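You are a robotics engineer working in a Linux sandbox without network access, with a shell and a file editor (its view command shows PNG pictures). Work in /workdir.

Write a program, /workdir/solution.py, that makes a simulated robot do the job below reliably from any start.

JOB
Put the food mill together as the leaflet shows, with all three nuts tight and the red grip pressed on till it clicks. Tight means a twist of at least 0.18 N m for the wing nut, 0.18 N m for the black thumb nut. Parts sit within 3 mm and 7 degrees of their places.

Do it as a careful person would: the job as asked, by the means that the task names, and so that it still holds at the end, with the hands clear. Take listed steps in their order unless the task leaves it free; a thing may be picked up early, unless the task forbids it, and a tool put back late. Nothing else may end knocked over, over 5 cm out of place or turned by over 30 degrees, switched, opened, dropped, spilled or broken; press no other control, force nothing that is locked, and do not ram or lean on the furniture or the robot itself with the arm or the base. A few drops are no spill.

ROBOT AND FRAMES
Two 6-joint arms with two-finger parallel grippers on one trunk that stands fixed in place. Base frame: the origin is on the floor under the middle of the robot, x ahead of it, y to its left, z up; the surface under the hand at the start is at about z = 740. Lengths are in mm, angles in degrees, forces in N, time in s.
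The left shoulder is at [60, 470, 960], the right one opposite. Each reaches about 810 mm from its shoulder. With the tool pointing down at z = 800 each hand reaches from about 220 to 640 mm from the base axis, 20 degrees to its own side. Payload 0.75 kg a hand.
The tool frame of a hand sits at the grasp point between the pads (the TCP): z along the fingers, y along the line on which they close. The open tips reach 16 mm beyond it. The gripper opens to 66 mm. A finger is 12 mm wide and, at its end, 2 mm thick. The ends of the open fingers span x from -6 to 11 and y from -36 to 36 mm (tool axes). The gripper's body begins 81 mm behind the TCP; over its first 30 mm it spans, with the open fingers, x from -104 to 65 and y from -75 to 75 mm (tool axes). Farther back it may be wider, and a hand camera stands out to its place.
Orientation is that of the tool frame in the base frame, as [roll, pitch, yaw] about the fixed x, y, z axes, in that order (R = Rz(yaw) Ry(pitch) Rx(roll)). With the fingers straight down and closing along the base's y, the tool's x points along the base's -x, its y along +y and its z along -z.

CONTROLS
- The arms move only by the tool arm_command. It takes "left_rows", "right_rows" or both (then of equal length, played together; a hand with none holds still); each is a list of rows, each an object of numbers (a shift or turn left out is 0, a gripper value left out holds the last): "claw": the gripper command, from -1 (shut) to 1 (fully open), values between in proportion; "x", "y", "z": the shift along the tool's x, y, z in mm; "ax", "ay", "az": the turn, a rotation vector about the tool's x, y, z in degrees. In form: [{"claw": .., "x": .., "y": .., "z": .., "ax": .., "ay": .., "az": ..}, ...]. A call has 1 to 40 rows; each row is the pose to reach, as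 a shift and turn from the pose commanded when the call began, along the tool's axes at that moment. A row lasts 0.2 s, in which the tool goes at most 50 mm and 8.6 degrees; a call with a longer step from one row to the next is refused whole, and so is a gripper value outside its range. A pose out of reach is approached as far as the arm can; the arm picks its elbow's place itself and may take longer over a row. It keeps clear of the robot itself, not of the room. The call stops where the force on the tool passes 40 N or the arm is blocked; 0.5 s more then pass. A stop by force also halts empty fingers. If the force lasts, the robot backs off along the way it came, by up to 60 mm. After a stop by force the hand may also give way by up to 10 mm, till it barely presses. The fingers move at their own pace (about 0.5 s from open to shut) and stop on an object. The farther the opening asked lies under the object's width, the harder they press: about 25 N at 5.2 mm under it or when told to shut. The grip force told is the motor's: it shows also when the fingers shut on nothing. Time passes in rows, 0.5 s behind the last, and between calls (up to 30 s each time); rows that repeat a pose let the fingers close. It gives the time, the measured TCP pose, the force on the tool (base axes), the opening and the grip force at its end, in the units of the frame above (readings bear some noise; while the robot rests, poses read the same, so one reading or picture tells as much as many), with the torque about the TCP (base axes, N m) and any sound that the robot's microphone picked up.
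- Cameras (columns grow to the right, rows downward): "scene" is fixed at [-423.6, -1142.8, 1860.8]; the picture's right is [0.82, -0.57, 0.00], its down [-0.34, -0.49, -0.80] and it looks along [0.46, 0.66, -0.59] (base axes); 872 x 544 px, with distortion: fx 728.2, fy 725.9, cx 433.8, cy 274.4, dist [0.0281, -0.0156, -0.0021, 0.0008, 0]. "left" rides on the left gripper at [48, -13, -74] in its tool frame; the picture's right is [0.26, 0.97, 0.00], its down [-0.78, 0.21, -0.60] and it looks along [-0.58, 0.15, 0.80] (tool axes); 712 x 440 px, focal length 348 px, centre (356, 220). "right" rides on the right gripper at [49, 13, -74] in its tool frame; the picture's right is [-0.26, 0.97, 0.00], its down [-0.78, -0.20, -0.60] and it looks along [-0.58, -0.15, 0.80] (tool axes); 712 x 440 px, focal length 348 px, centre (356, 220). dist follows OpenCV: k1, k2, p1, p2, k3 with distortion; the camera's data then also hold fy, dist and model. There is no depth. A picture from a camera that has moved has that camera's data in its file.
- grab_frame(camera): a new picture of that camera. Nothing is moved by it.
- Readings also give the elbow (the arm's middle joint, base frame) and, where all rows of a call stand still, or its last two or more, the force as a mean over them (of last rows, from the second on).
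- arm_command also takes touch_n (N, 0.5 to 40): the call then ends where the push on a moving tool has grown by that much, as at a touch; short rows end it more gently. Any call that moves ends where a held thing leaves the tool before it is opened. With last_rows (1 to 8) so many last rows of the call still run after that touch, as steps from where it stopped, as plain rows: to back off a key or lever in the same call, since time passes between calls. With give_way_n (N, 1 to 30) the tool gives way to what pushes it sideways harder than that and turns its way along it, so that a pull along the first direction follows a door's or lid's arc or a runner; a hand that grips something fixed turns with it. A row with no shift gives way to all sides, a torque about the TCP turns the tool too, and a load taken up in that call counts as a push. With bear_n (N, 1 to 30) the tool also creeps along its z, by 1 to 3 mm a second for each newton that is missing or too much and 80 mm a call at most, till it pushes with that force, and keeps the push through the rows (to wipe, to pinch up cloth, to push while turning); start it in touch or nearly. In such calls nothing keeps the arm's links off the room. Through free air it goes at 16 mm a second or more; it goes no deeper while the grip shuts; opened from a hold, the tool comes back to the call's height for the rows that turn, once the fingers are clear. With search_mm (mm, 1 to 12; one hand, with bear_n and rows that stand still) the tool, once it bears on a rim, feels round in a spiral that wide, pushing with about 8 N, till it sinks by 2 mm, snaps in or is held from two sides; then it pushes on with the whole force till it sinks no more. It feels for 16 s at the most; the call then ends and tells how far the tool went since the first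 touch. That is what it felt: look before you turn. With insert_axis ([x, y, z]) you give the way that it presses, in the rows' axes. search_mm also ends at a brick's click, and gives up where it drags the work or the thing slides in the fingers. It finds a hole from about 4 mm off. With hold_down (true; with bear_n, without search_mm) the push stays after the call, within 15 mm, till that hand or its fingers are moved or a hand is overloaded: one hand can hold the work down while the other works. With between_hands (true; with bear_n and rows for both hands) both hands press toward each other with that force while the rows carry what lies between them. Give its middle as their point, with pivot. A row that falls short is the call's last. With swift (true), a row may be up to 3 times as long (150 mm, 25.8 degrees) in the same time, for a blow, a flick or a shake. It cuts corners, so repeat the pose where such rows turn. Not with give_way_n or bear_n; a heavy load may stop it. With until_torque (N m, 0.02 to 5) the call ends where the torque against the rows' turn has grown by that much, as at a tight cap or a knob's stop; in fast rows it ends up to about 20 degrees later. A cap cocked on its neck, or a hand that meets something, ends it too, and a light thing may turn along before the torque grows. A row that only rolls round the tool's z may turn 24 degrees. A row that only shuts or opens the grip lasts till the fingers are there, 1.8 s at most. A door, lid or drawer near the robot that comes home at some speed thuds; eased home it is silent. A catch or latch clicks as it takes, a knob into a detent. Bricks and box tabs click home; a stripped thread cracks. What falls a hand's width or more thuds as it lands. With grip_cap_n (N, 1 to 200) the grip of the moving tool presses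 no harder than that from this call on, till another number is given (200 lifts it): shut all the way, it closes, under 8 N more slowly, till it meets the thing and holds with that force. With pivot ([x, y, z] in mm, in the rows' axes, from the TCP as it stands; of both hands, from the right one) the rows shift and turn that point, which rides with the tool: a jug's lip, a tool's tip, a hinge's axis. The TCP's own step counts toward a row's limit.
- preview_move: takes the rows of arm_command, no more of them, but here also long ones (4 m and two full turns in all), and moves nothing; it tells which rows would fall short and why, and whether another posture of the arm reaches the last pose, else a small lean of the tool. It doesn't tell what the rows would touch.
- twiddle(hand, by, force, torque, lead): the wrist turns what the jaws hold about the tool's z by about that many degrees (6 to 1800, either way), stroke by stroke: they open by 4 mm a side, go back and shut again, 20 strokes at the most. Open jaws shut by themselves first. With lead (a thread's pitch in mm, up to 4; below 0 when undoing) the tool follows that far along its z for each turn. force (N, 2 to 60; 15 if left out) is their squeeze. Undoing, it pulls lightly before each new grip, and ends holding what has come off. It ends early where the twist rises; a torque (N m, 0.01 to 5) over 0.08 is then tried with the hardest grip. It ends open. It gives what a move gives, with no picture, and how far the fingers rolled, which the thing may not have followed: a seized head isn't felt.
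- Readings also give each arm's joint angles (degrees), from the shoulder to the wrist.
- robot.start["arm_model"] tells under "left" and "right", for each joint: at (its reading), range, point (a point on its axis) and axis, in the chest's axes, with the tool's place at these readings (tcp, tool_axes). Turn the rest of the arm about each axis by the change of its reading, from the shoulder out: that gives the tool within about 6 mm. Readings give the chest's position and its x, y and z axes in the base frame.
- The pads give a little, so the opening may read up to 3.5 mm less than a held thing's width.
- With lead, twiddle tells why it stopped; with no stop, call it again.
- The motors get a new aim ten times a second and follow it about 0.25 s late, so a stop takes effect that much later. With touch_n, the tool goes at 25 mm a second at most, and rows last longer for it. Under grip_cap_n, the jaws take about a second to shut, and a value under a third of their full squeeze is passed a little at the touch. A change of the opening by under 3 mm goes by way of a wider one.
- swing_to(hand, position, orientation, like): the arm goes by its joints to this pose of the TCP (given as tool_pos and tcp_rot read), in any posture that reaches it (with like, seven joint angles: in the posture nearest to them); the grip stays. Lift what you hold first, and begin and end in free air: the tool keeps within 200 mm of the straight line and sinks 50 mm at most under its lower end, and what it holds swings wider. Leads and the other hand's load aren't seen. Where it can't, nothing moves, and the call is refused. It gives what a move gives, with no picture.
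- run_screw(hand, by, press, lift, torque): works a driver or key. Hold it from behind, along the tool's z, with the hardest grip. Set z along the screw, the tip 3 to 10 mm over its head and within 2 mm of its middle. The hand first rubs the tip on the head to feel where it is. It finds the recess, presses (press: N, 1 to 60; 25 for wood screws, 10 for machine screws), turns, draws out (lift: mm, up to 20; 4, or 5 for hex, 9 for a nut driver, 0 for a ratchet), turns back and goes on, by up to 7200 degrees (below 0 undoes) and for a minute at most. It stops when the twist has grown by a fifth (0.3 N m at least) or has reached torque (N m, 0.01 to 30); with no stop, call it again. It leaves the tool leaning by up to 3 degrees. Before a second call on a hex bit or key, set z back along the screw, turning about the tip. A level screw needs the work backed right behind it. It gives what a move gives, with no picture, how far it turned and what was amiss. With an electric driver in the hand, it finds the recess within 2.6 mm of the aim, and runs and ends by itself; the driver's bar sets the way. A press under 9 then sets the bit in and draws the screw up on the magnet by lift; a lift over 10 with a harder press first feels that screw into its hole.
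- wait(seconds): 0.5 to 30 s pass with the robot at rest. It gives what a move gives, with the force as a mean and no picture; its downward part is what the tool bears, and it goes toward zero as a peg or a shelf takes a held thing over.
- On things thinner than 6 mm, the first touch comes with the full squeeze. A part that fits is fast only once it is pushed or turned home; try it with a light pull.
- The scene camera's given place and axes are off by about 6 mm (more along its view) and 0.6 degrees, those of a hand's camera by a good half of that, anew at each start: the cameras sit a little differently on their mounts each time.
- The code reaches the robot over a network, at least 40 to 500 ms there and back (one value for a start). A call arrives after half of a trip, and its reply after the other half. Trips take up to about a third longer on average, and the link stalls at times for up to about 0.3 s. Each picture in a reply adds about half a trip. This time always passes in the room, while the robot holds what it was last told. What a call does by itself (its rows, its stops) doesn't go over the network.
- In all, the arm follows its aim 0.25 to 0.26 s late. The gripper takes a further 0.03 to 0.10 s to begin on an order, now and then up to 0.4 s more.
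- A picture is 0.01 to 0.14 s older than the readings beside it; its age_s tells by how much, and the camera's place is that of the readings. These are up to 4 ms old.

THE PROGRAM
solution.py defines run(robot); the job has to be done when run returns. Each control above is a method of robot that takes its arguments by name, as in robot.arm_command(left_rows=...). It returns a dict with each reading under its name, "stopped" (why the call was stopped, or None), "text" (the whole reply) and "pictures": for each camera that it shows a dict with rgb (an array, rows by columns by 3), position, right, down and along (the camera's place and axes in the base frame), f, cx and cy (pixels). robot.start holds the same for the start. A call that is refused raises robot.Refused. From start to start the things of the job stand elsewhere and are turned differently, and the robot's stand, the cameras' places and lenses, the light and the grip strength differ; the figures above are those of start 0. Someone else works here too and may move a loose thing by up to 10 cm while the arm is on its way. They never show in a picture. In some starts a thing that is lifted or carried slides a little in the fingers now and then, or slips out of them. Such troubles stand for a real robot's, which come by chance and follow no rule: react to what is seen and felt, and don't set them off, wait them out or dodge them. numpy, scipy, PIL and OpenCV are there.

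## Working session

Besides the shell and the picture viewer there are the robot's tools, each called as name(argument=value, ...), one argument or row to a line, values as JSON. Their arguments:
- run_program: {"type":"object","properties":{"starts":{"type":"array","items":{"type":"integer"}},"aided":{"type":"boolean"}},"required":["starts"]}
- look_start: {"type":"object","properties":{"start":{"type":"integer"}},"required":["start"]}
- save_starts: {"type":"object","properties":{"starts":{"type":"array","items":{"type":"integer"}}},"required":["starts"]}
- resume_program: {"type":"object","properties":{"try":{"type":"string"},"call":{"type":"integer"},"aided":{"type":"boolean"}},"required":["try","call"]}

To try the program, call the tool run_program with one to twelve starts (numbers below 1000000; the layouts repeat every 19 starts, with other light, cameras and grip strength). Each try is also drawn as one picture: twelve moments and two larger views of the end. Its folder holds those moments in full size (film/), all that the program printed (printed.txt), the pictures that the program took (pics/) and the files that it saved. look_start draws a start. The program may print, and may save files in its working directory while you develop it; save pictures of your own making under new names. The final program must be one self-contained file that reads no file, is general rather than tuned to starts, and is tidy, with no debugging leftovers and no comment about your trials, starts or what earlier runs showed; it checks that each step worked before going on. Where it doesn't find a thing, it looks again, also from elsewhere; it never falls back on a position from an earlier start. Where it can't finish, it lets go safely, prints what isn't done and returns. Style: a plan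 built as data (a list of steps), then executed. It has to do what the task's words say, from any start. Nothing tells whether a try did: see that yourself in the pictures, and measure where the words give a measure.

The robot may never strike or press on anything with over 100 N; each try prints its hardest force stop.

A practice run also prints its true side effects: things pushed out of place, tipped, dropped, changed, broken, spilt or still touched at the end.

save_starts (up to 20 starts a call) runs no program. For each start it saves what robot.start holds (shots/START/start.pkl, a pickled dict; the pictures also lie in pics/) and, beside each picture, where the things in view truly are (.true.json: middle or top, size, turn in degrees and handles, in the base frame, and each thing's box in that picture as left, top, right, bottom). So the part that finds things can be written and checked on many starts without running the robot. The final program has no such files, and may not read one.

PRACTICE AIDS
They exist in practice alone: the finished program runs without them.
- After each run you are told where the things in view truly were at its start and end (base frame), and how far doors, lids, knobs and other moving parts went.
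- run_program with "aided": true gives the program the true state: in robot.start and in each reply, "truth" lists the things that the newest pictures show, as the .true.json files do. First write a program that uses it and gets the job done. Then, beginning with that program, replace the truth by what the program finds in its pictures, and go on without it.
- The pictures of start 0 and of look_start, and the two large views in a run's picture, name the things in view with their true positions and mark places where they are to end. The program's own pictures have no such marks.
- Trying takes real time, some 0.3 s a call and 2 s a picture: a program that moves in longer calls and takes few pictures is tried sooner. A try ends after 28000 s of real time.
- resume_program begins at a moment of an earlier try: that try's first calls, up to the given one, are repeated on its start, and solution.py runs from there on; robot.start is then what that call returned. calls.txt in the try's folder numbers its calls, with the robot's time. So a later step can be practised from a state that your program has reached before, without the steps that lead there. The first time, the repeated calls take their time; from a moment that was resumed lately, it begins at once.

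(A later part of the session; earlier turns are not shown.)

```bash
cd /workdir && cat src/i_job.py
```

```text
# ---------------------------------------------------------------- handling a part

# How a part goes on the mill. seat: its pose in the frame of base, or any that is turned by a multiple of `step`.
# depth: how far it slides on. home: the height over the seat at which it is surely on; up to slack higher it may be.
# thread, torque: how far a nut is screwed on from that seat, and how tightly.
Fitting = namedtuple("Fitting", "part base seat depth step home slack thread torque clicks",
                     defaults=(15, 1.0, 2.5, 0.0, 0.0, False))
NUT, NUT_OPENING = {"depth": 6, "home": 2.6, "slack": 0.9, "torque": 0.18}, 44.0


def seat_of(bench, fitting):
    return bench.things[fitting.base].pose @ fitting.seat


def back_off(arm, mm=APPROACH):
    arm.glide(arm.drawn_in(arm.tool() @ shift(z=-mm)))


def last_look(bench, part, view):
    """Puts the part's pose right in a view from just over it, and makes sure that it has not been moved."""
    def fit_from(*starts):
        return best_fit([align([view], part.shape, start, spread((1, 1, 0.3), (0.5, 0.5, 1.5)), 1.5, others) for start in starts])

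    others = bench.scenery(part)
    fit = fit_from(part.pose, *scan([view], part.shape, [part.pose], grid(6, 1, (-1.5, 0, 1.5)), 1, 1, others))
    farther = fit_from(*scan([view], part.shape, [part.pose], grid(part.shape.radius, 2), 2, 1, others))
    if fit.length > 150:
        if fit.share < 0.38 or farther.share > fit.share + 0.1 and np.linalg.norm(farther.pose - fit.pose) > 6:
            raise Trouble(f"the {part.name} has moved")
        part.pose = fit.pose


def shut_on(bench, part, way):
    """Brings the open hand round a part and shuts it."""
    arm, part.pose = way.arm, way.start
    bench.go(arm, part.pose @ way.grasp @ shift(z=-APPROACH), way.opening)
    last_look(bench, part, arm.look())
    tool = part.pose @ way.grasp
    arm.glide(tool, 6)
    arm.settle(16 * Z, apply(tool, 16 * Z), 1.2, 1.2)
    arm.set_fingers(0)
    if not -4.5 < arm.opening - way.hold.width < 2:
        arm.set_fingers(way.opening)
        raise Trouble(f"the fingers did not shut on the {part.name} as they should")
    held = shift(z=way.hold.height)
    planned = inverse(way.grasp) @ held
    off = difference(inverse(arm.tool()) @ part.pose @ held, planned)
    arm.grip = arm.taken = nudged(planned, off * (1, 0, 1, 0, 1, 0)) @ inverse(held)
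    arm.load, arm.hold, arm.origin, part.pose = part, way.hold, part.pose, None


def take(bench, part, way):
    shut_on(bench, part, way)
    way.arm.glide(way.arm.drawn_in(shift(z=LIFT) @ way.arm.tool()), 6)
    bench.check_grip(way.arm)


def let_go(arm, opening):
    arm.relax()
    arm.load.pose, arm.load = arm.tool() @ arm.grip, None
    arm.set_fingers(opening)
    back_off(arm)


def set_down(bench, arm, target, opening):
    bench.go(arm, shift(z=20) @ target @ inverse(arm.grip))
    bench.check_grip(arm)
    tool = target @ inverse(arm.grip)
    if clearance(hand(tool, opening), bench.obstacles(), 0) < -3:
        tool = target @ inverse(arm.taken)
    arm.glide(shift(z=-1) @ tool, 5)
    let_go(arm, opening)


def relay(bench, part, way):
    if way is None:
        raise Trouble(f"no hand can take the {part.name} as it lies")
    take(bench, part, way)
    set_down(bench, way.arm, way.target, way.release)


def lay_aside(bench, arm):
    """Sets the load down on a free spot, in the best way that the grip allows, or else where it came from."""
    planner = Planner(bench, arm.load)
    for drop, (_, rest, _) in product((0, 5), ways_to_rest(arm.load)):
        poses, costs = planner.resting_places(rest)
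        tools = shift(z=drop + 3) @ poses @ inverse(arm.grip)
        costs = costs + planner.costs(arm, tools) + np.linalg.norm(tools[:, :3, 3] - arm.tool()[:3, 3], axis=1) / 200
        choice = planner.roomiest(tools, costs + bench.whim(len(costs)), arm.hold.width)
        if choice:
            return set_down(bench, arm, shift(z=drop) @ poses[choice.index], choice.opening)
    set_down(bench, arm, arm.origin, arm.hold.width + 8)


def recover(bench, trouble):
    """Brings both hands clear and empty after something has gone wrong, and bares the table under the hopper for a lost part."""
    for arm in bench.arms:
        if arm.load and (isinstance(trouble, Slipped) or arm.opening < arm.hold.width - 5):
            arm.load.last_seen, arm.load = arm.tool()[:3, 3], None
        if arm.load:
            arm.glide(arm.drawn_in(shift(z=20) @ arm.tool()), 6)
            lay_aside(bench, arm)
        elif clearance(arm.bulk(arm.tool()), bench.obstacles(), 12) < 12:
            arm.set_fingers(min(arm.opening + 16, FULL_OPENING) if arm.read("grip_force") > 5 and arm.opening > 1.5 else None)
            back_off(arm)
    if isinstance(trouble, Lost) and bench.failures > 1:
        stand_hopper(bench, elsewhere=True)


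def lower(arm, seat, fitting):
    """Lowers the load on to its seat; whether it got there.

    Where it catches it is slid round in a spiral, then dabbed down along a wider one. As the soft arm
    is pushed down on something it drifts outward, which is allowed for.
    """
    def place():
        return (inverse(seat) @ arm.tool() @ arm.grip)[:3, 3]

    def move(offset, z, push=0.0):
        tool = frame(-push * (Z + 0.4 * outward)) @ seat @ centre @ offset @ shift(z=z) @ inverse(arm.grip)
        if allowed(arm.joints_for(tool)):
            arm.glide(tool, 4)
        return place()[2]

    outward = unit((seat[:3, 3] - shoulder(arm.side)) * (1, 1, 0))
    twist = 30 / arm.load.shape.radius if fitting.step > 15 else 0
    centre, spacing, spin = np.eye(4), 0.85, np.eye(4)
    aim = height = fitting.depth + 4
    while aim > fitting.home - 3:
        aim = max(aim - (9 if height < aim + 1.5 else 3), fitting.home - 3.5)
        height = caught = move(spin, aim)
        if caught > max(aim + 3, fitting.home):
            dabs = 24 if caught > fitting.home + fitting.slack and not fitting.clicks else 0
            for number, k in enumerate([*range(1, 13), *range(1, dabs + 1)]):
                spin = turn(Z, twist * min(k, 12) * np.sin(1.3 * k))
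                offset = frame(apply(turn(Z, 137 * k), spacing * k ** 0.5 * X)) @ spin
                if number >= 12:
                    move(offset, caught + 1.5)
                aim = height = move(offset, caught, push=4)
                if height < max(caught - 2, fitting.home):
                    centre, spacing = shift(*place()[:2]), 0.6
                    break
            else:
                break
    return height < fitting.home + fitting.slack


def press(bench, arm, opening):
    """Presses the load on, a little harder each time, till it clicks, and then eases it back.

    In between it is let go, to settle on its pin.
    """
    start = arm.tool()
    for steps in (10, 9, 12):
        for _ in range(steps):
            if not bench.link.clicked:
                arm.play([backward(arm.side, shift(z=-1.3) @ forward(arm.side, arm.aim)[0])])
        if bench.link.clicked:
            return arm.glide(frame((*start[:2, 3], arm.tool()[2, 3] + 4.5), start[:3, :3]), 2)
        arm.relax()
        arm.set_fingers(opening)
        arm.set_fingers(0)


def insert(bench, way, fitting):
    """Carries the load over its seat and lowers it home. Where it does not go on, it is lifted and aimed anew.

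    The crank swings along with a grip that is slid on its pin, so the grip is aimed a little to either side in turn.
    """
    arm, base, depth = way.arm, bench.things[fitting.base], fitting.depth
    seats, bench.link.clicked = fitting.seat @ spins(fitting.step if fitting.step > 15 else 1), False

    def tool(height, aside=0.0):
        tools = base.pose @ shift(y=aside, z=height) @ seats @ inverse(arm.grip)
        return tools[np.linalg.norm((tools - way.target @ way.grasp)[:, :3, :3], axis=(1, 2)).argmin()]

    def look_from(pose):
        bench.go(arm, pose)
        view = bench.check_grip(arm)
        bench.follow_mill(view)
        if base is not bench.hopper:
            bench.refit_on_mill([view], base, turns=30 * (base.kind == "crank"))

    def is_on():
        view = bench.check_grip(arm)
        if fitting.clicks:
            bench.refit_on_mill([view], base, turns=30)
        sits = inverse(seat_of(bench, fitting)) @ arm.tool() @ arm.grip
        return np.hypot(*sits[:2, 3]) < 7 and sits[2, 3] < fitting.home + fitting.slack + 1.5 and tilt(sits) < 15

    look_from(arm.drawn_in(tool(max(depth + 35, TABLE_Z + RIM_Z + 25 - way.target[2, 3]))))
    for aside in (0, 1.7, -1.7, 0, 3.4, -3.4) if fitting.clicks else (0, 0):
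        look_from(tool(depth + HOVER))
        if not allowed(arm.joints_for(tool(0))) or clearance(hand(tool(0), arm.opening), bench.obstacles(), 0) < -1.5:
            raise Trouble(f"the {arm.load.name} has slid too far in the fingers")
        aimed, above = tool(0, aside) @ arm.grip, tool(depth + HOVER, aside)
        arm.glide(tool(depth + 4, aside), 4)
        arm.settle(arm.grip[:3, 3], apply(aimed, (depth + 4) * Z))
        if lower(arm, aimed, fitting) and is_on():
            if fitting.clicks:
                press(bench, arm, way.release)
            return let_go(arm, way.release)
        arm.glide(above, 6)
    raise Trouble(f"the {arm.load.name} did not go on to its seat")


def look_at_seat(bench, part, fitting):
    """Views of the part's seat, in which the mill and what may have turned on it are found anew."""
    views = bench.look_at_mill(apply(seat_of(bench, fitting), part.shape.middle[2] * Z), max(part.shape.radius, 70))
    for turning in [thing for thing in bench.mill() if thing.kind in ("paddle", "crank")][-1:]:
        bench.refit_on_mill(views, turning, turns=180 if turning.kind == "crank" or bench.failures > 1 else 20)
    return views


def inspect(bench, part, fitting):
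    """Looks how the part sits, in the frame of its seat; None if it is not there, not even cocked."""
    views = look_at_seat(bench, part, fitting)
    seat, others, doubt = seat_of(bench, fitting), bench.scenery(part), spread((1.5, 1.5, 3), (3, 3, 5))
    start = seat if part.pose is None else seat @ turn(Z, heading((inverse(seat) @ part.pose)[:3, 0]))
    period = max(KINDS[part.kind].period, 1)
    poses = [start @ turn(Z, yaw) for yaw in range(0, period, 3)]
    found = scan(views, part.shape, poses, grid(3, 1.5, np.arange(-1.5 - fitting.thread, 15, 1.5)), 1.5, 3, others)
    fit = best_fit([align(views, part.shape, pose, doubt, 1.5, others) for pose in [start] + found], lead=0.03)
    if fit.share < 0.36:
        poses = [seat @ shift(z=fitting.depth) @ spin @ turn(X, slant) @ inverse(spin) @ turn(Z, yaw)
                 for spin, slant, yaw in product(spins(30), (15, 30, 45, 60), range(0, period, 20))]
        found = scan(views, part.shape, poses, grid(8, 2, range(-6, 7, 2)), 2, 6, others)
        fit = best_fit([fit] + [align(views, part.shape, pose, spread(3, 8), 2, others) for pose in found], lead=0.12)
    if fit.share < 0.3:
        part.pose, part.last_seen, part.fitted = None, seat[:3, 3], False
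        return None
    part.pose = fit.pose
    return inverse(seat) @ fit.pose


# ---------------------------------------------------------------- the steps

def look_round(bench):
    """Calibrates the arms on the boards and the hopper, and finds everything."""
    boards, high = [bench.things[f"{arm.name} board"] for arm in bench.arms], []
    for thing in bench.things.values():
        thing.pose = None
    for arm, board in zip(bench.arms, boards):
        arm.errors[:] = 0
        views = bench.survey(arm, HIGH_VIEWS)
        fit_mount(arm, views)
        high += views
    for arm, board in zip(bench.arms, boards):
        board.pose = guess_board([view for view in high if view.arm is arm][:4], arm.side)
    calibrate(bench.arms, high, boards, (50, 50, 40, 30, 20, 14, 10, 6), by_colour=True)
    if min(calibrate(bench.arms, high, boards, (5, 4, 3, 2, 1.5))) < FOUND:
        raise Trouble("the boards were not made out")
    bench.hopper.pose = find_hopper(showing(high, np.array([480, 50, TABLE_Z + RIM_Z]), 8), (480, 50), 240).pose
    bench.things["leaflet"].pose = find_leaflet(high, scenery([bench.hopper])).pose
    views = high + [view for arm in bench.arms[::-1] for view in bench.survey(arm, LOW_VIEWS)]
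    calibrate(bench.arms, views, boards + [bench.hopper], (5, 3, 2))
    bench.refit_mill(showing(views, bench.hopper.pose[:3, 3] + RIM_Z * Z, 6))
    if min(calibrate(bench.arms, views, boards + [bench.hopper], (3, 2, 1.5, 1.2, 1.2))) < FOUND:
        raise Trouble("the hopper was not made out")
    bench.find_loose(views)
    pegs = [board.pose @ turn(Z, yaw) @ PEG_PLACE for board in boards for yaw in (0, 180)]
    peg = best_fit([align(showing(views, pose[:3, 3], 5), SHAPES["peg"], pose, spread(0.3, 0.1), 0.5, scenery(bench.loose())) for pose in pegs])
    bench.things["peg"].pose = peg.pose if peg.share > 0.3 else None


def slide_hopper(bench, path):
    """Takes the hopper by its rim and slides it along the path."""
    arm, grasp = plan_drag(bench, path)
    bench.go(arm, path[0] @ grasp @ shift(z=-50), 40)
    bench.follow_mill(arm.look())
    arm.glide(bench.hopper.pose @ grasp, 8)
    arm.set_fingers(0)
    if not 0.8 < arm.opening < 8:
        raise Trouble("the fingers missed the hopper's rim")
    goal = path[-1]
    for _ in range(3):
        try:
            arm.follow([arm.joints_for(pose @ grasp) for pose in path], 6)
        finally:
            bench.move_mill(stood(arm.tool() @ inverse(grasp)))
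        bench.track_swing(arm.look(), apply(arm.tool(), 8 * Z))
        path = between(path[-1], stood(goal @ inverse(bench.hopper.pose) @ path[-1]), 5, 2)
        if (np.linalg.norm(difference(goal, bench.hopper.pose) / spread(5, 4)) < 1
                or not allowed(arm.joints_for(path[-1] @ grasp))):
            break
    arm.relax()
    arm.set_fingers(40)
    back_off(arm, 50)
    bench.look_at_mill(bench.hopper.pose[:3, 3] + RIM_Z * Z, 160)


def stand_hopper(bench, elsewhere=False):
    """Slides the hopper to where the hands can turn its nuts. Parts in its way, or too close to it, are laid elsewhere."""
    arrivals, shunned = 0, [bench.hopper.pose] * elsewhere
    for _ in range(12):
        path, goal, in_the_way = plan_hopper(bench, 1.5 * arrivals, shunned)
        in_the_way += [part for part in bench.loose() if part.pose is not None and np.linalg.norm(part.middle - goal[:3, 3]) < 260
                       and not Planner(bench, part, goal).can_take()]
        if in_the_way:
            part = in_the_way[0]
            bench.locate(part)
            swept = grown(footprint([(bench.hopper.shape, pose) for pose in [*path, goal]]), 12)
            way = Planner(bench, part).relay(keep_off=swept)
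            if way is None:
                slide_hopper(bench, plan_parking(bench, part))
                bench.locate(part)
                way = Planner(bench, part).relay(keep_off=swept)
            relay(bench, part, way)
        elif len(path) > 1:
            slide_hopper(bench, path)
            arrivals += np.allclose(path[-1], goal)
        else:
            return
    raise Trouble("the hopper did not come to its place")


def choose_way(bench, part, fitting):
    """The way to bring the part to its seat; it is set down in between, or the mill is moved, as often as that needs."""
    relayed = False
    for _ in range(6):
        bench.locate(part)
        planner, seats = Planner(bench, part), seat_of(bench, fitting) @ spins(fitting.step)
        way = planner.carry(part.pose, seats, lift=fitting.depth + HOVER)
        hopeful = not relayed or tilt(part.pose) > 6
        detour = planner.relay(seats, fitting.depth + HOVER) if hopeful and (way is None or way.cost > 7) else None
        relayed = detour is not None
        if way and not (detour and detour.cost + 2 < way.cost):
            return way
        if detour:
            relay(bench, part, detour)
        else:
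            stand_hopper(bench, elsewhere=True)
    raise Trouble(f"the {part.name} could not be brought into a good grip")


def sits_well(bench, part, fitting):
    """Looks whether the part is in its place."""
    sits = inspect(bench, part, fitting)
    off, high = (7, 7) if fitting.clicks else (2.5, 3.5) if fitting.thread else (2.5, 2.5)
    part.fitted = bool(sits is not None and np.hypot(*sits[:2, 3]) < off and sits[2, 3] < high
                       and (apply(sits, part.shape.corners) - part.shape.corners)[:, 2].max() < high + 2.5
                       and (fitting.step <= 15 or abs(wrapped(heading(sits[:3, 0]), fitting.step)) < 7)
                       and (bench.link.clicked or not fitting.clicks))
    if part.fitted:
        part.pose = flush(part.pose, seat_of(bench, fitting) @ shift(z=np.clip(sits[2, 3], -fitting.thread, 0)))
    return part.fitted


def put_on(bench, fitting):
    """Fits a part on to the mill. After a mishap there it may be in its place already."""
    part = bench.things[fitting.part]
    place = part.middle if part.pose is not None else part.last_seen
    if bench.failures and place is not None and np.linalg.norm((place - seat_of(bench, fitting)[:3, 3])[:2]) < 45:
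        if sits_well(bench, part, fitting):
            return
    elif bench.failures:
        look_at_seat(bench, part, fitting)
    way = choose_way(bench, part, fitting)
    if fitting.clicks and np.linalg.norm(difference(part.pose, seat_of(bench, fitting))[:3]) < 9:
        shut_on(bench, part, way)
        press(bench, way.arm, way.opening)
        let_go(way.arm, way.opening)
    else:
        take(bench, part, way)
        insert(bench, way, fitting)
    if not sits_well(bench, part, fitting):
        unheard = fitting.clicks and not bench.link.clicked
        raise Trouble(f"the {part.name} " + ("was not heard to click" if unheard else "does not sit in its place"))


def pair_nuts(bench, *fittings):
    """Settles which of two like nuts goes on which stud."""
    def cost(nut, fitting):
        seat = seat_of(bench, fitting)
        way = Planner(bench, nut).carry(nut.pose, seat @ spins(15))
        return way.cost if way else 9 + (1 + tilt(nut.pose) / 30) * reach_cost(bench.nearest(nut.middle), seat[None, :3, 3])[0]

    first, second = (bench.things[fitting.part] for fitting in fittings)
    for nut in (first, second):
        if nut.pose is None:
            bench.search(nut)
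    if sum(map(cost, (second, first), fittings)) < sum(map(cost, (first, second), fittings)):
        first.pose, second.pose = second.pose, first.pose


def screw_down(arm, nut, torque, level):
    """Turns a nut stroke by stroke, with the tool at that level, till it resists with more than the torque."""
    period, width = KINDS[nut.kind].period, KINDS[nut.kind].holds[0].width
    stroke = period or 280
    idle, near, best, stalled = [0.04], False, 0.0, 0

    def left_to_turn():
        return stroke / 2 + arm.side * np.degrees(arm.joints()[5])

    arm.set_fingers(0)
    for _ in range(int(11 * 360 / stroke)):
        if not -4.5 < arm.opening - width < 3:
            raise Trouble(f"the fingers did not shut on the {nut.name} as they should")
        while left_to_turn() > 6:
            if near:
                arm.roll(5, rests=2)
                twist = arm.read("wrist_torque")[2] - np.median(idle)
                best, stalled = (twist, 0) if twist > best + 0.015 else (best, stalled + 1)
                if best > torque + 0.1 or stalled > 8 and best > torque + 0.05:
                    return
                near = stalled < 9 or twist > 0.07
            elif arm.roll(left_to_turn(), 0.8, until_torque=0.08):
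                idle.append(arm.read("wrist_torque")[2])
                break
            else:
                near, best, stalled = True, 0.0, 0
        arm.roll(-stroke, np.clip(0.7 * (arm.tool()[2, 3] - level), -1.5, 1.5) - 0.8 * (not near), NUT_OPENING)
    raise Trouble(f"the {nut.name} does not get tight")


def tighten(bench, nut, fitting):
    """Screws down a nut that sits on its thread. The other hand holds back a crank that would turn along."""
    period, on_crank = KINDS[nut.kind].period, fitting.base == "crank"

    def end_seat():
        return seat_of(bench, fitting) @ shift(z=-fitting.thread)

    def tool():
        tools = frame((*nut.pose[:2, 3], end_seat()[2, 3] + 19.5)) @ turn(Z, heading(nut.pose[:3, 0])) @ spins(period or 10) @ DOWN
        wrists = -arm.side * np.degrees(backward(arm.side, tools)[:, 5] - arm.errors[5])
        return tools[abs(wrapped(wrists + (75 if period else 140))).argmin()]

    for elsewhere in (False, True, True):
        if elsewhere:
            stand_hopper(bench, elsewhere)
        strains = [upright_strain(arm, [nut.pose[:3, 3] + 40 * Z])[0] for arm in bench.arms]
        arm, other = (bench.arms[k] for k in np.argsort(strains))
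        post = plan_post(bench, other, tool()) if on_crank else None
        if np.isfinite(min(strains)) and not (on_crank and post is None):
            break
    else:
        raise Trouble(f"the hands can't get at the {nut.name}")
    if on_crank:
        bench.go(other, shift(z=40) @ post, 0)
        other.glide(post, 6)
        other.settle(16 * Z, apply(post, 16 * Z), 1.5)
        other.relax()
    else:
        bench.park(other)
    bench.travel(arm, arm.drawn_in(tool() @ shift(z=-APPROACH)), NUT_OPENING)
    view = arm.look()
    view.cover(other.bulk(other.tool()))
    bench.follow_mill(view)
    bench.refit_on_mill([view], nut)
    arm.glide(tool(), 6)
    arm.settle(16 * Z, apply(tool(), 16 * Z), 0.7, 1)
    arm.relax()
    screw_down(arm, nut, fitting.torque, tool()[2, 3])
    arm.set_fingers(NUT_OPENING)
    arm.glide(arm.drawn_in(shift(z=APPROACH) @ arm.tool()))
    if on_crank:
        bench.park(arm)
        other.glide(shift(z=40) @ other.tool())
    sits = inspect(bench, nut, fitting)
    if sits is None or sits[2, 3] > 3 - fitting.thread:
        raise Trouble(f"the {nut.name} is not down on its seat")
    nut.pose = flush(nut.pose, end_seat())


def screw_on(bench, fitting):
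    nut = bench.things[fitting.part]
    if not (nut.fitted and sits_well(bench, nut, fitting)):
        put_on(bench, fitting)
    tighten(bench, nut, fitting)


def stand_clear(bench):
    for arm in sorted(bench.arms, key=lambda arm: -arm.tool()[2, 3]):
        bench.park(arm)


# ---------------------------------------------------------------- the plan

Step = namedtuple("Step", "title action fittings")
ATTEMPTS = 8
WING_NUTS = [Fitting(f"{which} wing nut", "hopper", shift(y=y, z=126), thread=6, **NUT)
             for which, y in (("first", -STUD_Y), ("second", STUD_Y))]

PLAN = [
    Step("find the parts", look_round, []),
    Step("stand the hopper within reach", stand_hopper, []),
    Step("lay the disc in the hopper", put_on, [Fitting("disc", "hopper", shift(z=LEDGE_Z), depth=8)]),
    Step("set the paddle on the disc", put_on, [Fitting("paddle", "disc", shift(z=3.2), depth=16)]),
    Step("slip the sleeve on the shaft", put_on, [Fitting("sleeve", "paddle", shift(z=22.3), depth=80)]),
    Step("lay the bar over shaft and studs", put_on, [Fitting("bar", "hopper", shift(z=RIM_Z) @ turn(Z, 90), depth=37, step=180)]),
    Step("choose a stud for each wing nut", pair_nuts, WING_NUTS),
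    Step("screw on the first wing nut", screw_on, WING_NUTS[:1]),
    Step("screw on the second wing nut", screw_on, WING_NUTS[1:]),
    Step("set the crank on the square", put_on, [Fitting("crank", "paddle", shift(z=77), depth=25, step=90)]),
    Step("screw on the thumb nut", screw_on, [Fitting("thumb nut", "crank", shift(z=19.2), thread=5, **NUT)]),
    Step("press the grip on", put_on, [Fitting("grip", "crank", shift(x=CRANK_ARM, z=8.3), depth=16, home=6, clicks=True)]),
    Step("take the hands away", stand_clear, []),
]


def carry_out(bench, step):
    """Tries a step till it has worked; whether it has."""
    bench.shunned = []
    for bench.failures in range(ATTEMPTS):
        try:
            step.action(bench, *step.fittings)
            return True
        except Trouble as trouble:
            print(f"{step.title}: {trouble}")
            bench.shunned += [arm.tool() for arm in bench.arms]
            for _ in range(3):
                try:
                    recover(bench, trouble)
                    break
                except Trouble as further:
                    print(f"while getting clear: {further}")
                    trouble = further
    return False


def run(robot):
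    bench = Bench(robot)
    for number, step in enumerate(PLAN):
        if not carry_out(bench, step):
            carry_out(bench, PLAN[-1])
            print("Not done: " + "; ".join(step.title for step in PLAN[number:-1]))
            return
    print("The food mill is put together.")
```

```bash
cd /workdir && cat src/g_bench.py src/f_parts.py
```

```text
# ---------------------------------------------------------------- moving about and looking

# x, y, z, yaw and pitch of the left hand; the right one mirrors them.
HIGH_VIEWS = [(290, 380, 1060, -5, -5), (420, 340, 1050, -20, -5), (520, 420, 1020, -5, 5), (440, 440, 1030, -95, 0),
              (430, 230, 1030, -85, 0), (430, 130, 1010, -35, 15), (300, 220, 1010, -105, -5), (520, 250, 1000, -175, -8)]
LOW_VIEWS = [(330, 300, 935, 65, 20), (570, 290, 935, -30, 20), (300, 110, 935, -70, 10), (450, 470, 935, -130, 20)]
PARTS = {"disc": "disc", "paddle": "paddle", "bar": "bar", "crank": "crank", "grip": "grip", "sleeve": "sleeve",
         "thumb nut": "thumb nut", "first wing nut": "wing nut", "second wing nut": "wing nut"}
CLEAR = 15.0


def steady(path):
    return allowed(np.array(path[-1])) and abs(np.diff(path, axis=0)).max(initial=0) < 0.4


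class Bench:
    """The two arms, and what is known of the things on the table."""

    def __init__(self, robot):
        self.link = Link(robot)
        self.arms = [Arm(self.link, name) for name in SIDES]
        kinds = {"left board": "board", "right board": "board", "peg": "peg", "leaflet": "leaflet", "hopper": "hopper", **PARTS}
        self.things = {name: Thing(name, kind) for name, kind in kinds.items()}
        self.hopper, self.top = self.things["hopper"], None
        self.random, self.failures, self.shunned = np.random.default_rng(0), 0, []

    def other(self, arm):
        return self.arms[arm is self.arms[0]]

    def nearest(self, point):
        return min(self.arms, key=lambda arm: np.linalg.norm(point - shoulder(arm.side)))

    def scenery(self, *but):
        return scenery(self.things.values(), but)

    def boards(self):
        return scenery(thing for thing in self.things.values() if thing.kind == "board")

    def uprights(self, *but):
        return scenery((thing for thing in self.things.values() if thing.kind != "board"), but)

    def mill(self):
        return [self.hopper] + [thing for thing in self.things.values() if thing.fitted]

    def loose(self):
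        return [self.things[name] for name in PARTS if not self.things[name].fitted]

    def obstacles(self, *but):
        return [TABLE, ROOM] + self.scenery(*but)

    def whim(self, count):
        """Small random costs, so that after a failure things are tried another way."""
        return self.random.uniform(0, min(self.failures, 3), count)

    def dislike(self, tools):
        """A cost for those of the tool poses that lie near one at which something went wrong."""
        return sum(2.0 * (np.linalg.norm(tools[:, :3, 3] - pose[:3, 3], axis=1) < 45)
                   * (np.linalg.norm(tools[:, :3, :3] - pose[:3, :3], axis=(1, 2)) < 0.45) for pose in self.shunned)

    def route(self, arm, goal, opening):
        """Joint paths that lead up, across and down to the goal, no higher than is needed."""
        start, other = arm.tool(), self.other(arm)
        fixed, levels = self.obstacles() + other.bulk(other.tool()), (start[2, 3], goal[2, 3])

        def free(path, width, margin):
            return steady(path) and all(clearance(arm.bulk(arm.tool_at(joints), width), fixed, margin) >= margin
                                        for joints in path[::-1])

        def way_up(pose, width, level, margin):
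            if level <= pose[2, 3]:
                return [arm.joints_for(pose)]
            margin = clearance(arm.bulk(pose, width), fixed, margin + 2) - 2
            ways = [Z] + [-pose[:3, 2]] * int(10 < tilt(pose @ DOWN) < 65) + [Z + 0.3 * spin[:3, 0] for spin in spins(60)]
            paths = (arm.line(pose, arm.drawn_in(frame(way * (level - pose[2, 3]) / way[2]) @ pose)) for way in ways)
            return next(([arm.joints_for(pose)] + path for path in paths if free(path, width, margin)), None)

        for margin, level in product((CLEAR, 5), sorted([max(levels), *min(levels) + np.arange(0, 300, 20)])):
            up = way_up(start, arm.opening, level, margin)
            down = up and way_up(goal, opening, level, margin)
            if down:
                count = int(abs(down[-1] - up[-1]) @ (550, 550, 450, 200, 200, 100) / 20) + 2
                across = list(np.linspace(up[-1], down[-1], count))
                if free(across, opening, margin):
                    return up[1:], across, down[::-1][1:]
        raise Trouble(f"the {arm.name} hand has no free way")

    def travel(self, arm, goal, opening=None):
        if arm.adrift:
            arm.anchor()
        up, across, down = self.route(arm, goal, arm.opening if opening is None else opening)
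        if up:
            arm.follow(up, 22)
        arm.follow(across, 25 if arm.load else 36, opening)
        if down:
            arm.follow(down, 18)

    def park(self, arm):
        place = frame((270, 480 * arm.side, 1080)) @ DOWN
        if np.linalg.norm(difference(arm.tool(), place) / spread(40, 15)) > 1:
            self.travel(arm, place)
            arm.anchor()

    def go(self, arm, goal, opening=None):
        """Takes a hand to the goal, once the other one is out of the way."""
        self.park(self.other(arm))
        self.travel(arm, goal, opening)

    def survey(self, arm, stations):
        views = []
        for x, y, z, yaw, pitch in stations:
            tool = frame(np.r_[x, y * arm.side, z] + 8 * self.whim(3)) @ pointing(yaw * arm.side, pitch)
            if allowed(arm.joints_for(tool)) and clearance(hand(tool, FULL_OPENING), self.obstacles(), 20) >= 20:
                self.go(arm, tool, FULL_OPENING)
                views.append(arm.look())
        return views

    def views_of(self, point, radius, *but):
        """Close views from two sides of what lies within radius of the point."""
        arm = self.nearest(point)
        arm = self.other(arm) if arm.load else arm
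        azimuth, fixed, views = heading(point - shoulder(arm.side)), self.obstacles(), []
        cover = self.uprights(*but)
        for side in (-1, 1) if arm.side * arm.joints()[5] > 0 else (1, -1):
            choices = np.array(list(product(range(20, 160, 20), range(0, 60, 12), 55 + 0.7 * radius + np.array([0, 30, 70, 130]))))
            tools = np.array([frame(point) @ pointing(azimuth, pitch) @ turn(Z, side * roll) @ shift(x=0.4 * back - 18, z=-back)
                              for roll, pitch, back in choices])
            costs = arm.strain(tools) + abs(choices - (60, 0, 0)) @ (1 / 40, 1 / 30, 1 / 30) + self.whim(len(tools))
            around, eyes = point + grid(0.3 * radius, 0.3 * radius), (tools @ arm.mount())[:, :3, 3]
            costs += sum((40 - angle_between(eyes - point, view.eye - point)).clip(0) / 6 for view in views)
            for tool in tools[cheapest(costs, len(costs))]:
                if (clearance(hand(tool, FULL_OPENING), fixed, CLEAR + 3) >= CLEAR + 3
                        and hidden(around, (tool @ arm.mount())[:3, 3], cover).mean() < 0.3):
                    self.go(arm, tool, FULL_OPENING)
                    views.append(arm.look())
                    break
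        return views

    def find_loose(self, views):
        """Checks the loose parts that these views show, and finds those that are missing."""
        boards, standing = self.boards(), self.uprights(*self.loose())
        odds, seen = clutter(views, boards, standing)
        if self.top is None:
            self.top = table_top(seen & (odds < 0.3), self.things["leaflet"].pose)
        marked = cv2.morphologyEx(np.uint8((odds > 0.5) & self.top), cv2.MORPH_OPEN, np.ones((2, 2))) > 0
        for part in self.loose():
            near = showing(views, part.middle, 4, standing) if part.pose is not None else []
            if len(near) > 2:
                fit = align(near, part.shape, part.pose, LYING, 2, self.scenery(part))
                part.pose, part.last_seen = fit.pose if fit.share > 0.3 else None, part.middle
        for part in self.loose():
            if part.pose is None and all(arm.load is not part for arm in self.arms):
                unclaimed = marked & ~grown(footprint(scenery(self.loose())), 1)
                fit = find_part(views, part.kind, unclaimed, boards, self.uprights(), thorough=part.last_seen is not None)
                part.pose = fit and fit.pose

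    def search(self, part):
        """Looks for a part that is not where it was: round its last place first, then all over the table."""
        first, views = self.arms[0], []
        if part.last_seen is not None:
            first = self.nearest(part.last_seen)
            self.find_loose(self.views_of(np.r_[part.last_seen[:2], TABLE_Z], 170, *self.things.values()))
        for arm in (first, self.other(first)):
            if part.pose is None and not arm.load:
                views += self.survey(arm, HIGH_VIEWS + LOW_VIEWS)
                self.refit_mill(showing(views, self.hopper.pose[:3, 3] + RIM_Z * Z, 4))
                self.find_loose(views)
        if part.pose is None:
            raise Lost(f"the {part.name} is not to be seen")

    def locate(self, part):
        """Measures from close by how a loose part lies, after searching for it if need be."""
        for _ in range(3):
            if part.pose is None:
                self.search(part)
            views, others = self.views_of(part.middle, part.shape.radius, part), self.scenery(part)
            anew = fit_part(views, part.kind, (part.middle + grid(8, CELL))[:, :2], self.boards(), others, self.failures > 0)
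            fit = likeliest([align(views, part.shape, part.pose, LYING, 2.5, others)] + [anew] * (anew is not None))
            if fit.share > least_share(part.kind) and has_colour(views, part.kind, fit.pose):
                part.pose = rested(views, part.shape, fit, self.boards(), others)
                return
            part.pose, part.last_seen = None, part.middle
        raise Trouble(f"the {part.name} is not where it seemed to be")

    def move_mill(self, pose):
        change = pose @ inverse(self.hopper.pose)
        for thing in self.mill():
            thing.pose = change @ thing.pose

    def fit_mill(self, views, start):
        """Fits the hopper, together with the bar once that lies on it, from this pose."""
        change, bar = start @ inverse(self.hopper.pose), self.things["bar"]
        riders = [(bar.shape, change @ bar.pose)] if bar.fitted else []
        others = [(thing.shape, change @ thing.pose) for thing in self.mill()[1:] if thing is not bar] + self.scenery(*self.mill())
        return align(views, self.hopper.shape, start, spread((3, 3, 1.2), (0.2, 0.2, 0.8)), 2, others, riders=riders)

    def mill_in(self, view):
        """The mill's pose in one view, off by the few millimetres that the arm's posture errs; None if it is not there."""
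        known = self.hopper.pose
        fits = [self.fit_mill([view], known)]
        if fits[0].length < 400 or fits[0].length < 800 and fits[0].share < FOUND:
            return known
        levels = [shift(z=z) @ stood(known) for z in range(-4, 9, 2)]
        starts = scan([view], self.hopper.shape, levels, grid(6, 1.5), 1.5, 4, self.scenery(self.hopper))
        starts += [known @ spin @ shift(x=2.7) @ inverse(spin) for spin in spins(60)]
        fits += [self.fit_mill([view], start) for start in starts]
        scores = [fit.share - np.linalg.norm(difference(fit.pose, known)[:3]) / 100 for fit in fits]
        return fits[np.argmax(scores)].pose if max(scores) > FOUND - 0.02 else None

    def follow_mill(self, view):
        """Makes sure that the mill is where it should be before a hand comes close."""
        pose = self.mill_in(view)
        if pose is None:
            self.seek_mill()
            raise Trouble("the mill was not where it had been")
        self.move_mill(pose)

    def track_swing(self, view, pinch):
        """Follows the hopper as it swings about the place where the fingers pinch its rim."""
        poses = [frame(pinch) @ turn(Z, yaw) @ frame(-pinch) @ self.hopper.pose for yaw in np.arange(-12, 12.1, 0.75)]
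        starts = scan([view], self.hopper.shape, poses, grid(4.5, 1.5), 1.5, 3, self.scenery(self.hopper))
        fit = best_fit([self.fit_mill([view], start) for start in starts])
        if fit.share > FOUND:
            self.move_mill(fit.pose)

    def refit_mill(self, views):
        """Finds the mill again, which may have been pushed or turned, in views that show much of it."""
        pose, others = stood(self.hopper.pose), self.scenery(self.hopper)
        near, = scan(views, RIM, [pose], grid(24, 3), 3, 1)
        near = stood(align(views, RIM, near, ON_TABLE, 3).pose)
        starts = scan(views, FITTINGS, [near @ turn(Z, yaw) for yaw in np.arange(-20, 20, 0.8)], np.zeros((1, 3)), 1.5, 2, others)
        fits = [self.fit_mill(views, start) for start in [pose, near] + starts]
        fit = max(fits, key=lambda fit: fit.share - abs(difference(fit.pose, pose)[5]) / 20)
        if fit.share > FOUND:
            self.move_mill(fit.pose)
        return fit.share > FOUND

    def seek_mill(self):
        """Looks from high up for the mill, which is not where it was."""
        centre = self.hopper.pose[:3, 3] + RIM_Z * Z
        views = self.views_of(centre, 260, *self.things.values())
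        if views and not self.refit_mill(views):
            fit = find_hopper(views, centre[:2], 130)
            if fit.share < 0.3:
                raise Trouble("the hopper is not to be seen")
            self.move_mill(fit.pose)
            self.refit_mill(views)

    def look_at_mill(self, point, radius):
        """Views of what lies round this point of the mill, which is found anew in them."""
        local = apply(inverse(self.hopper.pose), point)
        views = self.views_of(point, radius, *self.mill()[1:], *self.loose())
        if not self.refit_mill(views):
            self.seek_mill()
            views = self.views_of(apply(self.hopper.pose, local), radius, *self.mill()[1:], *self.loose())
            self.refit_mill(views)
        for view in views:
            pose = self.mill_in(view)
            if pose is not None:
                view.move(self.hopper.pose @ inverse(pose))
        return views

    def refit_on_mill(self, views, part, turns=0):
        """Follows a fitted part that has a little play, or may have turned by up to `turns` degrees."""
        others, pose = self.scenery(part), part.pose
        doubt = spread((0.8, 0.8, 0.3), (0.2, 0.2, 3))
        fits = [align(views, part.shape, pose, doubt, 1.2, others)]
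        if turns and KINDS[part.kind].period:
            found = scan(views, part.shape, [pose @ turn(Z, yaw) for yaw in range(-turns, turns, 2)], grid(1, 1), 1.5, 3, others)
            fits += [align(views, part.shape, start, doubt, 1.2, others) for start in found]
        fit = best_fit(fits, lead=0.04)
        if fit.share > 0.25:
            part.pose = flush(fit.pose, pose)

    def check_grip(self, arm):
        """Measures how the load sits in the fingers, in which it may have slid. Gives the view past the load."""
        view, part = arm.look(), arm.load
        if arm.opening < arm.hold.width - 5:
            raise Slipped(f"the {part.name} is gone from the fingers")
        tool, axes, others = view.tool, view.tool[:3, :3], self.scenery()
        firm, loose = spread((0.7, 0.3, 0.7), (0.7, 1.5, 0.7)), spread((2, 0.3, 2), (1.5, 4, 1.5))
        fit = best_fit([align([view], part.shape, tool @ shift(x=x) @ arm.taken, firm, 1.2, others, axes)
                        for x in (0, -2, 2, -4, 4)], lead=0.03)
        slides = [([0], [0], firm), (range(-60, 61, 3), [0], loose), (range(-24, 25, 3), range(-45, 46, 5), loose)]
        for pitches, yaws, doubt in slides:
            if len(yaws) > 1 and (fit.share > 0.5 or not KINDS[part.kind].period):
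                break
            poses = [tool @ turn(Y, pitch) @ arm.taken @ turn(Z, yaw) for pitch, yaw in product(pitches, yaws)]
            found = scan([view], part.shape, poses, grid(9, 1.5)[:, [0, 2, 1]] @ axes.T, 1.5, 3, others)
            slid = best_fit([align([view], part.shape, pose, doubt, 1.5, others, axes) for pose in found])
            turned = np.degrees(np.linalg.norm(difference(slid.pose, fit.pose)[3:]))
            if slid.share > max(fit.share + 0.08 + min(turned / 100, 0.1), 0.3):
                fit, arm.taken = slid, inverse(tool) @ slid.pose
        if fit.share > 0.25:
            arm.grip = inverse(tool) @ fit.pose
        view.cover([(part.shape, tool @ arm.grip)])
        return view


def flush(pose, seat):
    """The pose, set square on the plane of the seat."""
    local = inverse(seat) @ pose
    return seat @ shift(*local[:2, 3]) @ turn(Z, heading(local[:3, 0]))


def cheapest(costs, count):
    order = np.argsort(costs)[:count]
    return order[np.isfinite(costs[order])]


# ---------------------------------------------------------------- the parts

Hold = namedtuple("Hold", "height width yaw step")
Kind = namedtuple("Kind", "period colour footprint tips_up rests holds")

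# period: the turn about its axis after which a part looks the same (0: any).  footprint: in mm2.
# tips_up: from how far over it falls back upright.  rests: the ways it can lie, as (tilt, spin about its axis).
# holds: where on its axis the fingers take it, how wide it is there, and from which sides (yaw, then every step).
KINDS = {
    "disc": Kind(0, "steel", 7800, 12, [(0, 0)], [Hold(11, 13.8, 0, 15)]),
    "paddle": Kind(360, "steel", 6000, 24, [(0, 0)] + [(115, spin) for spin in range(0, 360, 60)],
                   [Hold(62, 11.6, 0, 15), Hold(73, 11.6, 0, 15)]),
    "bar": Kind(180, "steel", 5400, 24, [(0, 0)], [Hold(3.9, 22.2, 0, 180)]),
    "crank": Kind(360, "steel", 1600, 36, [(0, 0), (90, 0), (90, 180), (90, 90), (172, 90)],
                  [Hold(7, 19.8, 0, 180), Hold(12.5, 19.8, 90, 180), Hold(15.5, 19.8, 90, 180)]),
    "grip": Kind(0, "red", 550, 12, [(0, 0), (80, 0), (180, 0)], [Hold(27, 27, 0, 15)]),
    "sleeve": Kind(0, "black", 480, 12, [(0, 0), (90, 0)], [Hold(31, 21.6, 0, 15), Hold(21, 21.6, 0, 15)]),
    "thumb nut": Kind(0, "black", 600, 36, [(0, 0), (92, 0), (180, 0)], [Hold(7.5, 25.5, 0, 15)]),
    "wing nut": Kind(180, "steel", 220, 36, [(0, 0), (121, 0), (90, 25), (90, -25), (45, 90), (180, 0)],
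                     [Hold(4.5, 13.8, 0, 180), Hold(10, 31.4, 90, 180), Hold(7, 13.8, 0, 180), Hold(13, 31.4, 90, 180),
                      Hold(11, 30.6, 65, 180), Hold(11, 30.6, 115, 180)]),
}
LYING = spread((20, 20, 2), (6, 6, 20))
FOUND = 0.42


def laid(shape, pose, place, boards):
    """The pose with the shape's middle over that place, let down on what lies under it."""
    pose = frame(np.r_[place[:2] - apply(pose, shape.middle)[:2], 0]) @ pose
    points = apply(pose, shape.cloud)
    return shift(z=(ground(points, boards) - points[:, 2]).max()) @ pose


def rested(views, shape, fit, boards, others):
    """The pose of a fit, put right by the way in which the shape comes to rest, as far as the views agree."""
    middle = apply(fit.pose, shape.middle)
    arms = apply(fit.pose, shape.cloud) - middle
    axes = np.c_[np.linalg.svd(arms[:, :2], full_matrices=False)[2], [0, 0]]
    axes /= [[np.sqrt((np.cross(axis, arms) ** 2).sum(1).mean())] for axis in axes]
    steps = grid(3.61, 0.2)[:, :2]
    poses = np.array([laid(shape, frame(axes=rotation(step @ axes)) @ fit.pose, middle, boards) for step in steps])
    rises = carried(poses, shape.middle[None])[:, 0, 2] - middle[2]
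    best = (rises + 0.05 * (steps ** 2).sum(1)).argmin()
    calm = align(views, shape, shift(z=-rises[best]) @ poses[best], spread(3, (0.003, 0.003, 3)), 1.5, others)
    drop = (laid(shape, calm.pose, apply(calm.pose, shape.middle), boards) - calm.pose)[2, 3]
    return shift(z=drop / 2) @ calm.pose if calm.share > 0.8 * fit.share and abs(drop) < 6 else fit.pose


def lies(kind, place, boards):
    """The poses in which a part may lie at that place: at rest, or leaning off the edge of a board."""
    shape, period, rests = SHAPES[kind], KINDS[kind].period, KINDS[kind].rests
    step = int(np.clip(250 / shape.radius, 3, 15))
    poses = [turn(Z, yaw) @ turn(X, slant) @ turn(Z, spin) for slant, spin in rests
             for yaw in range(0, 360 if slant % 180 else max(period, 1), max(step, 10) if slant else step)]
    for _, board in boards:
        local = apply(inverse(board), [*place[:2], TABLE_Z])[:2]
        beyond = abs(local) - (105, 155)
        for way in np.flatnonzero((abs(beyond) < 0.7 * shape.radius + 5) & (beyond.max() < shape.radius)):
            edge = np.cross(Z, board[:3, way] * np.sign(local[way]))
            poses += [turn(edge, lean) @ turn(Z, yaw) for lean in (11, 22, 34, 46) if lean * shape.radius < 1700
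                      for yaw in range(0, max(period, 1), max(step, 10))]
    return [laid(shape, pose, place, boards) for pose in poses]


def has_colour(views, kind, pose):
    red, light = [], []
    for view in views:
        inside = view.silhouette([(SHAPES[kind], pose)]) & ~view.masked
        red.append(view.red[inside])
        light.append(view.rgb[inside].max(1) / np.percentile(view.rgb[::8, ::8].max(2), 75))
    red, light = np.concatenate([[0], *red]).mean(), np.median(np.concatenate([[0.4], *light]))
    return {"red": red > 0.5, "black": light < 0.47, "steel": red < 0.3 and light > 0.32}[KINDS[kind].colour]


def least_share(kind):
    """How much of a part's outline has to be found; less where its colour tells it from the table."""
    return FOUND if KINDS[kind].colour == "steel" else 0.35


def likeliest(fits):
    """The best fit; where there is little between them, one that stands upright."""
    return max(fits, key=lambda fit: fit.share + 0.05 * (tilt(fit.pose) < 6))


def props(kind, place, boards):
    """The poses in which a part may lie at that place if something props it up."""
    shape, period = SHAPES[kind], KINDS[kind].period
    return [laid(shape, turn(Z, yaw) @ turn(X, slant) @ turn(Z, spin), place, boards)
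            for slant, yaw in product(range(20, 180, 20), range(0, 360, 12))
            for spin in np.arange(0, max(period, 1), 22.5 / np.sin(np.radians(slant)))]


def fit_part(views, kind, cells, boards, others, thorough=False):
    """The best fit of a part whose middle lies over one of these cells; None if it has the wrong colour."""
    def fit_among(poses):
        found = scan(views[:3], shape, poses, np.c_[places - place[:2], 0 * places[:, 0]], step, None, others)
        by_tilt = {round(tilt(pose)): pose for pose in found[::-1]}
        found = [pose for pose in found if by_tilt[round(tilt(pose))] is pose]
        starts = [laid(shape, pose, apply(pose, shape.middle), boards) for pose in found[:3] + [by_tilt[min(by_tilt)]]]
        return likeliest([align(views, shape, pose, LYING, step, others) for pose in found[:1] + starts])

    shape, place = SHAPES[kind], np.r_[cells.mean(0), TABLE_Z + 10]
    views = showing(views, place, 4, others)
    if len(views) < 2:
        return None
    step = CELL if shape.radius > 30 else CELL / 2
    places = np.unique(np.round((cells[:, None] + grid(CELL, step)[:, :2]).reshape(-1, 2) / step), axis=0) * step
    places = places[np.linalg.norm(places - place[:2], axis=1) < max(30, np.ptp(cells, axis=0).max() / 2 - 0.3 * shape.radius)]
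    fit = fit_among(lies(kind, place, boards))
    if thorough and fit.share < 0.55:
        propped = fit_among(props(kind, place, boards))
        fit = propped if propped.share > max(fit.share + 0.1, 0.5) else fit
    return fit if has_colour(views, kind, fit.pose) else None


def patches(marked, smallest):
    count, labels = cv2.connectedComponents(np.uint8(marked))
    return [CELLS[labels == label] for label in range(1, count) if (labels == label).sum() * CELL ** 2 >= smallest]


def find_part(views, kind, marked, boards, others, thorough):
    """The best fit of a part among the marked CELLS, or None."""
    area, best = KINDS[kind].footprint, None
    for cells in sorted(patches(marked, 0.3 * area), key=lambda cells: abs(np.log(len(cells) * CELL ** 2 / area))):
        fit = fit_part(views, kind, cells, boards, others, thorough)
        if fit and fit.share > (best.share if best else least_share(kind)):
            best = fit
        if best and best.share > 0.6:
            break
    return best
```

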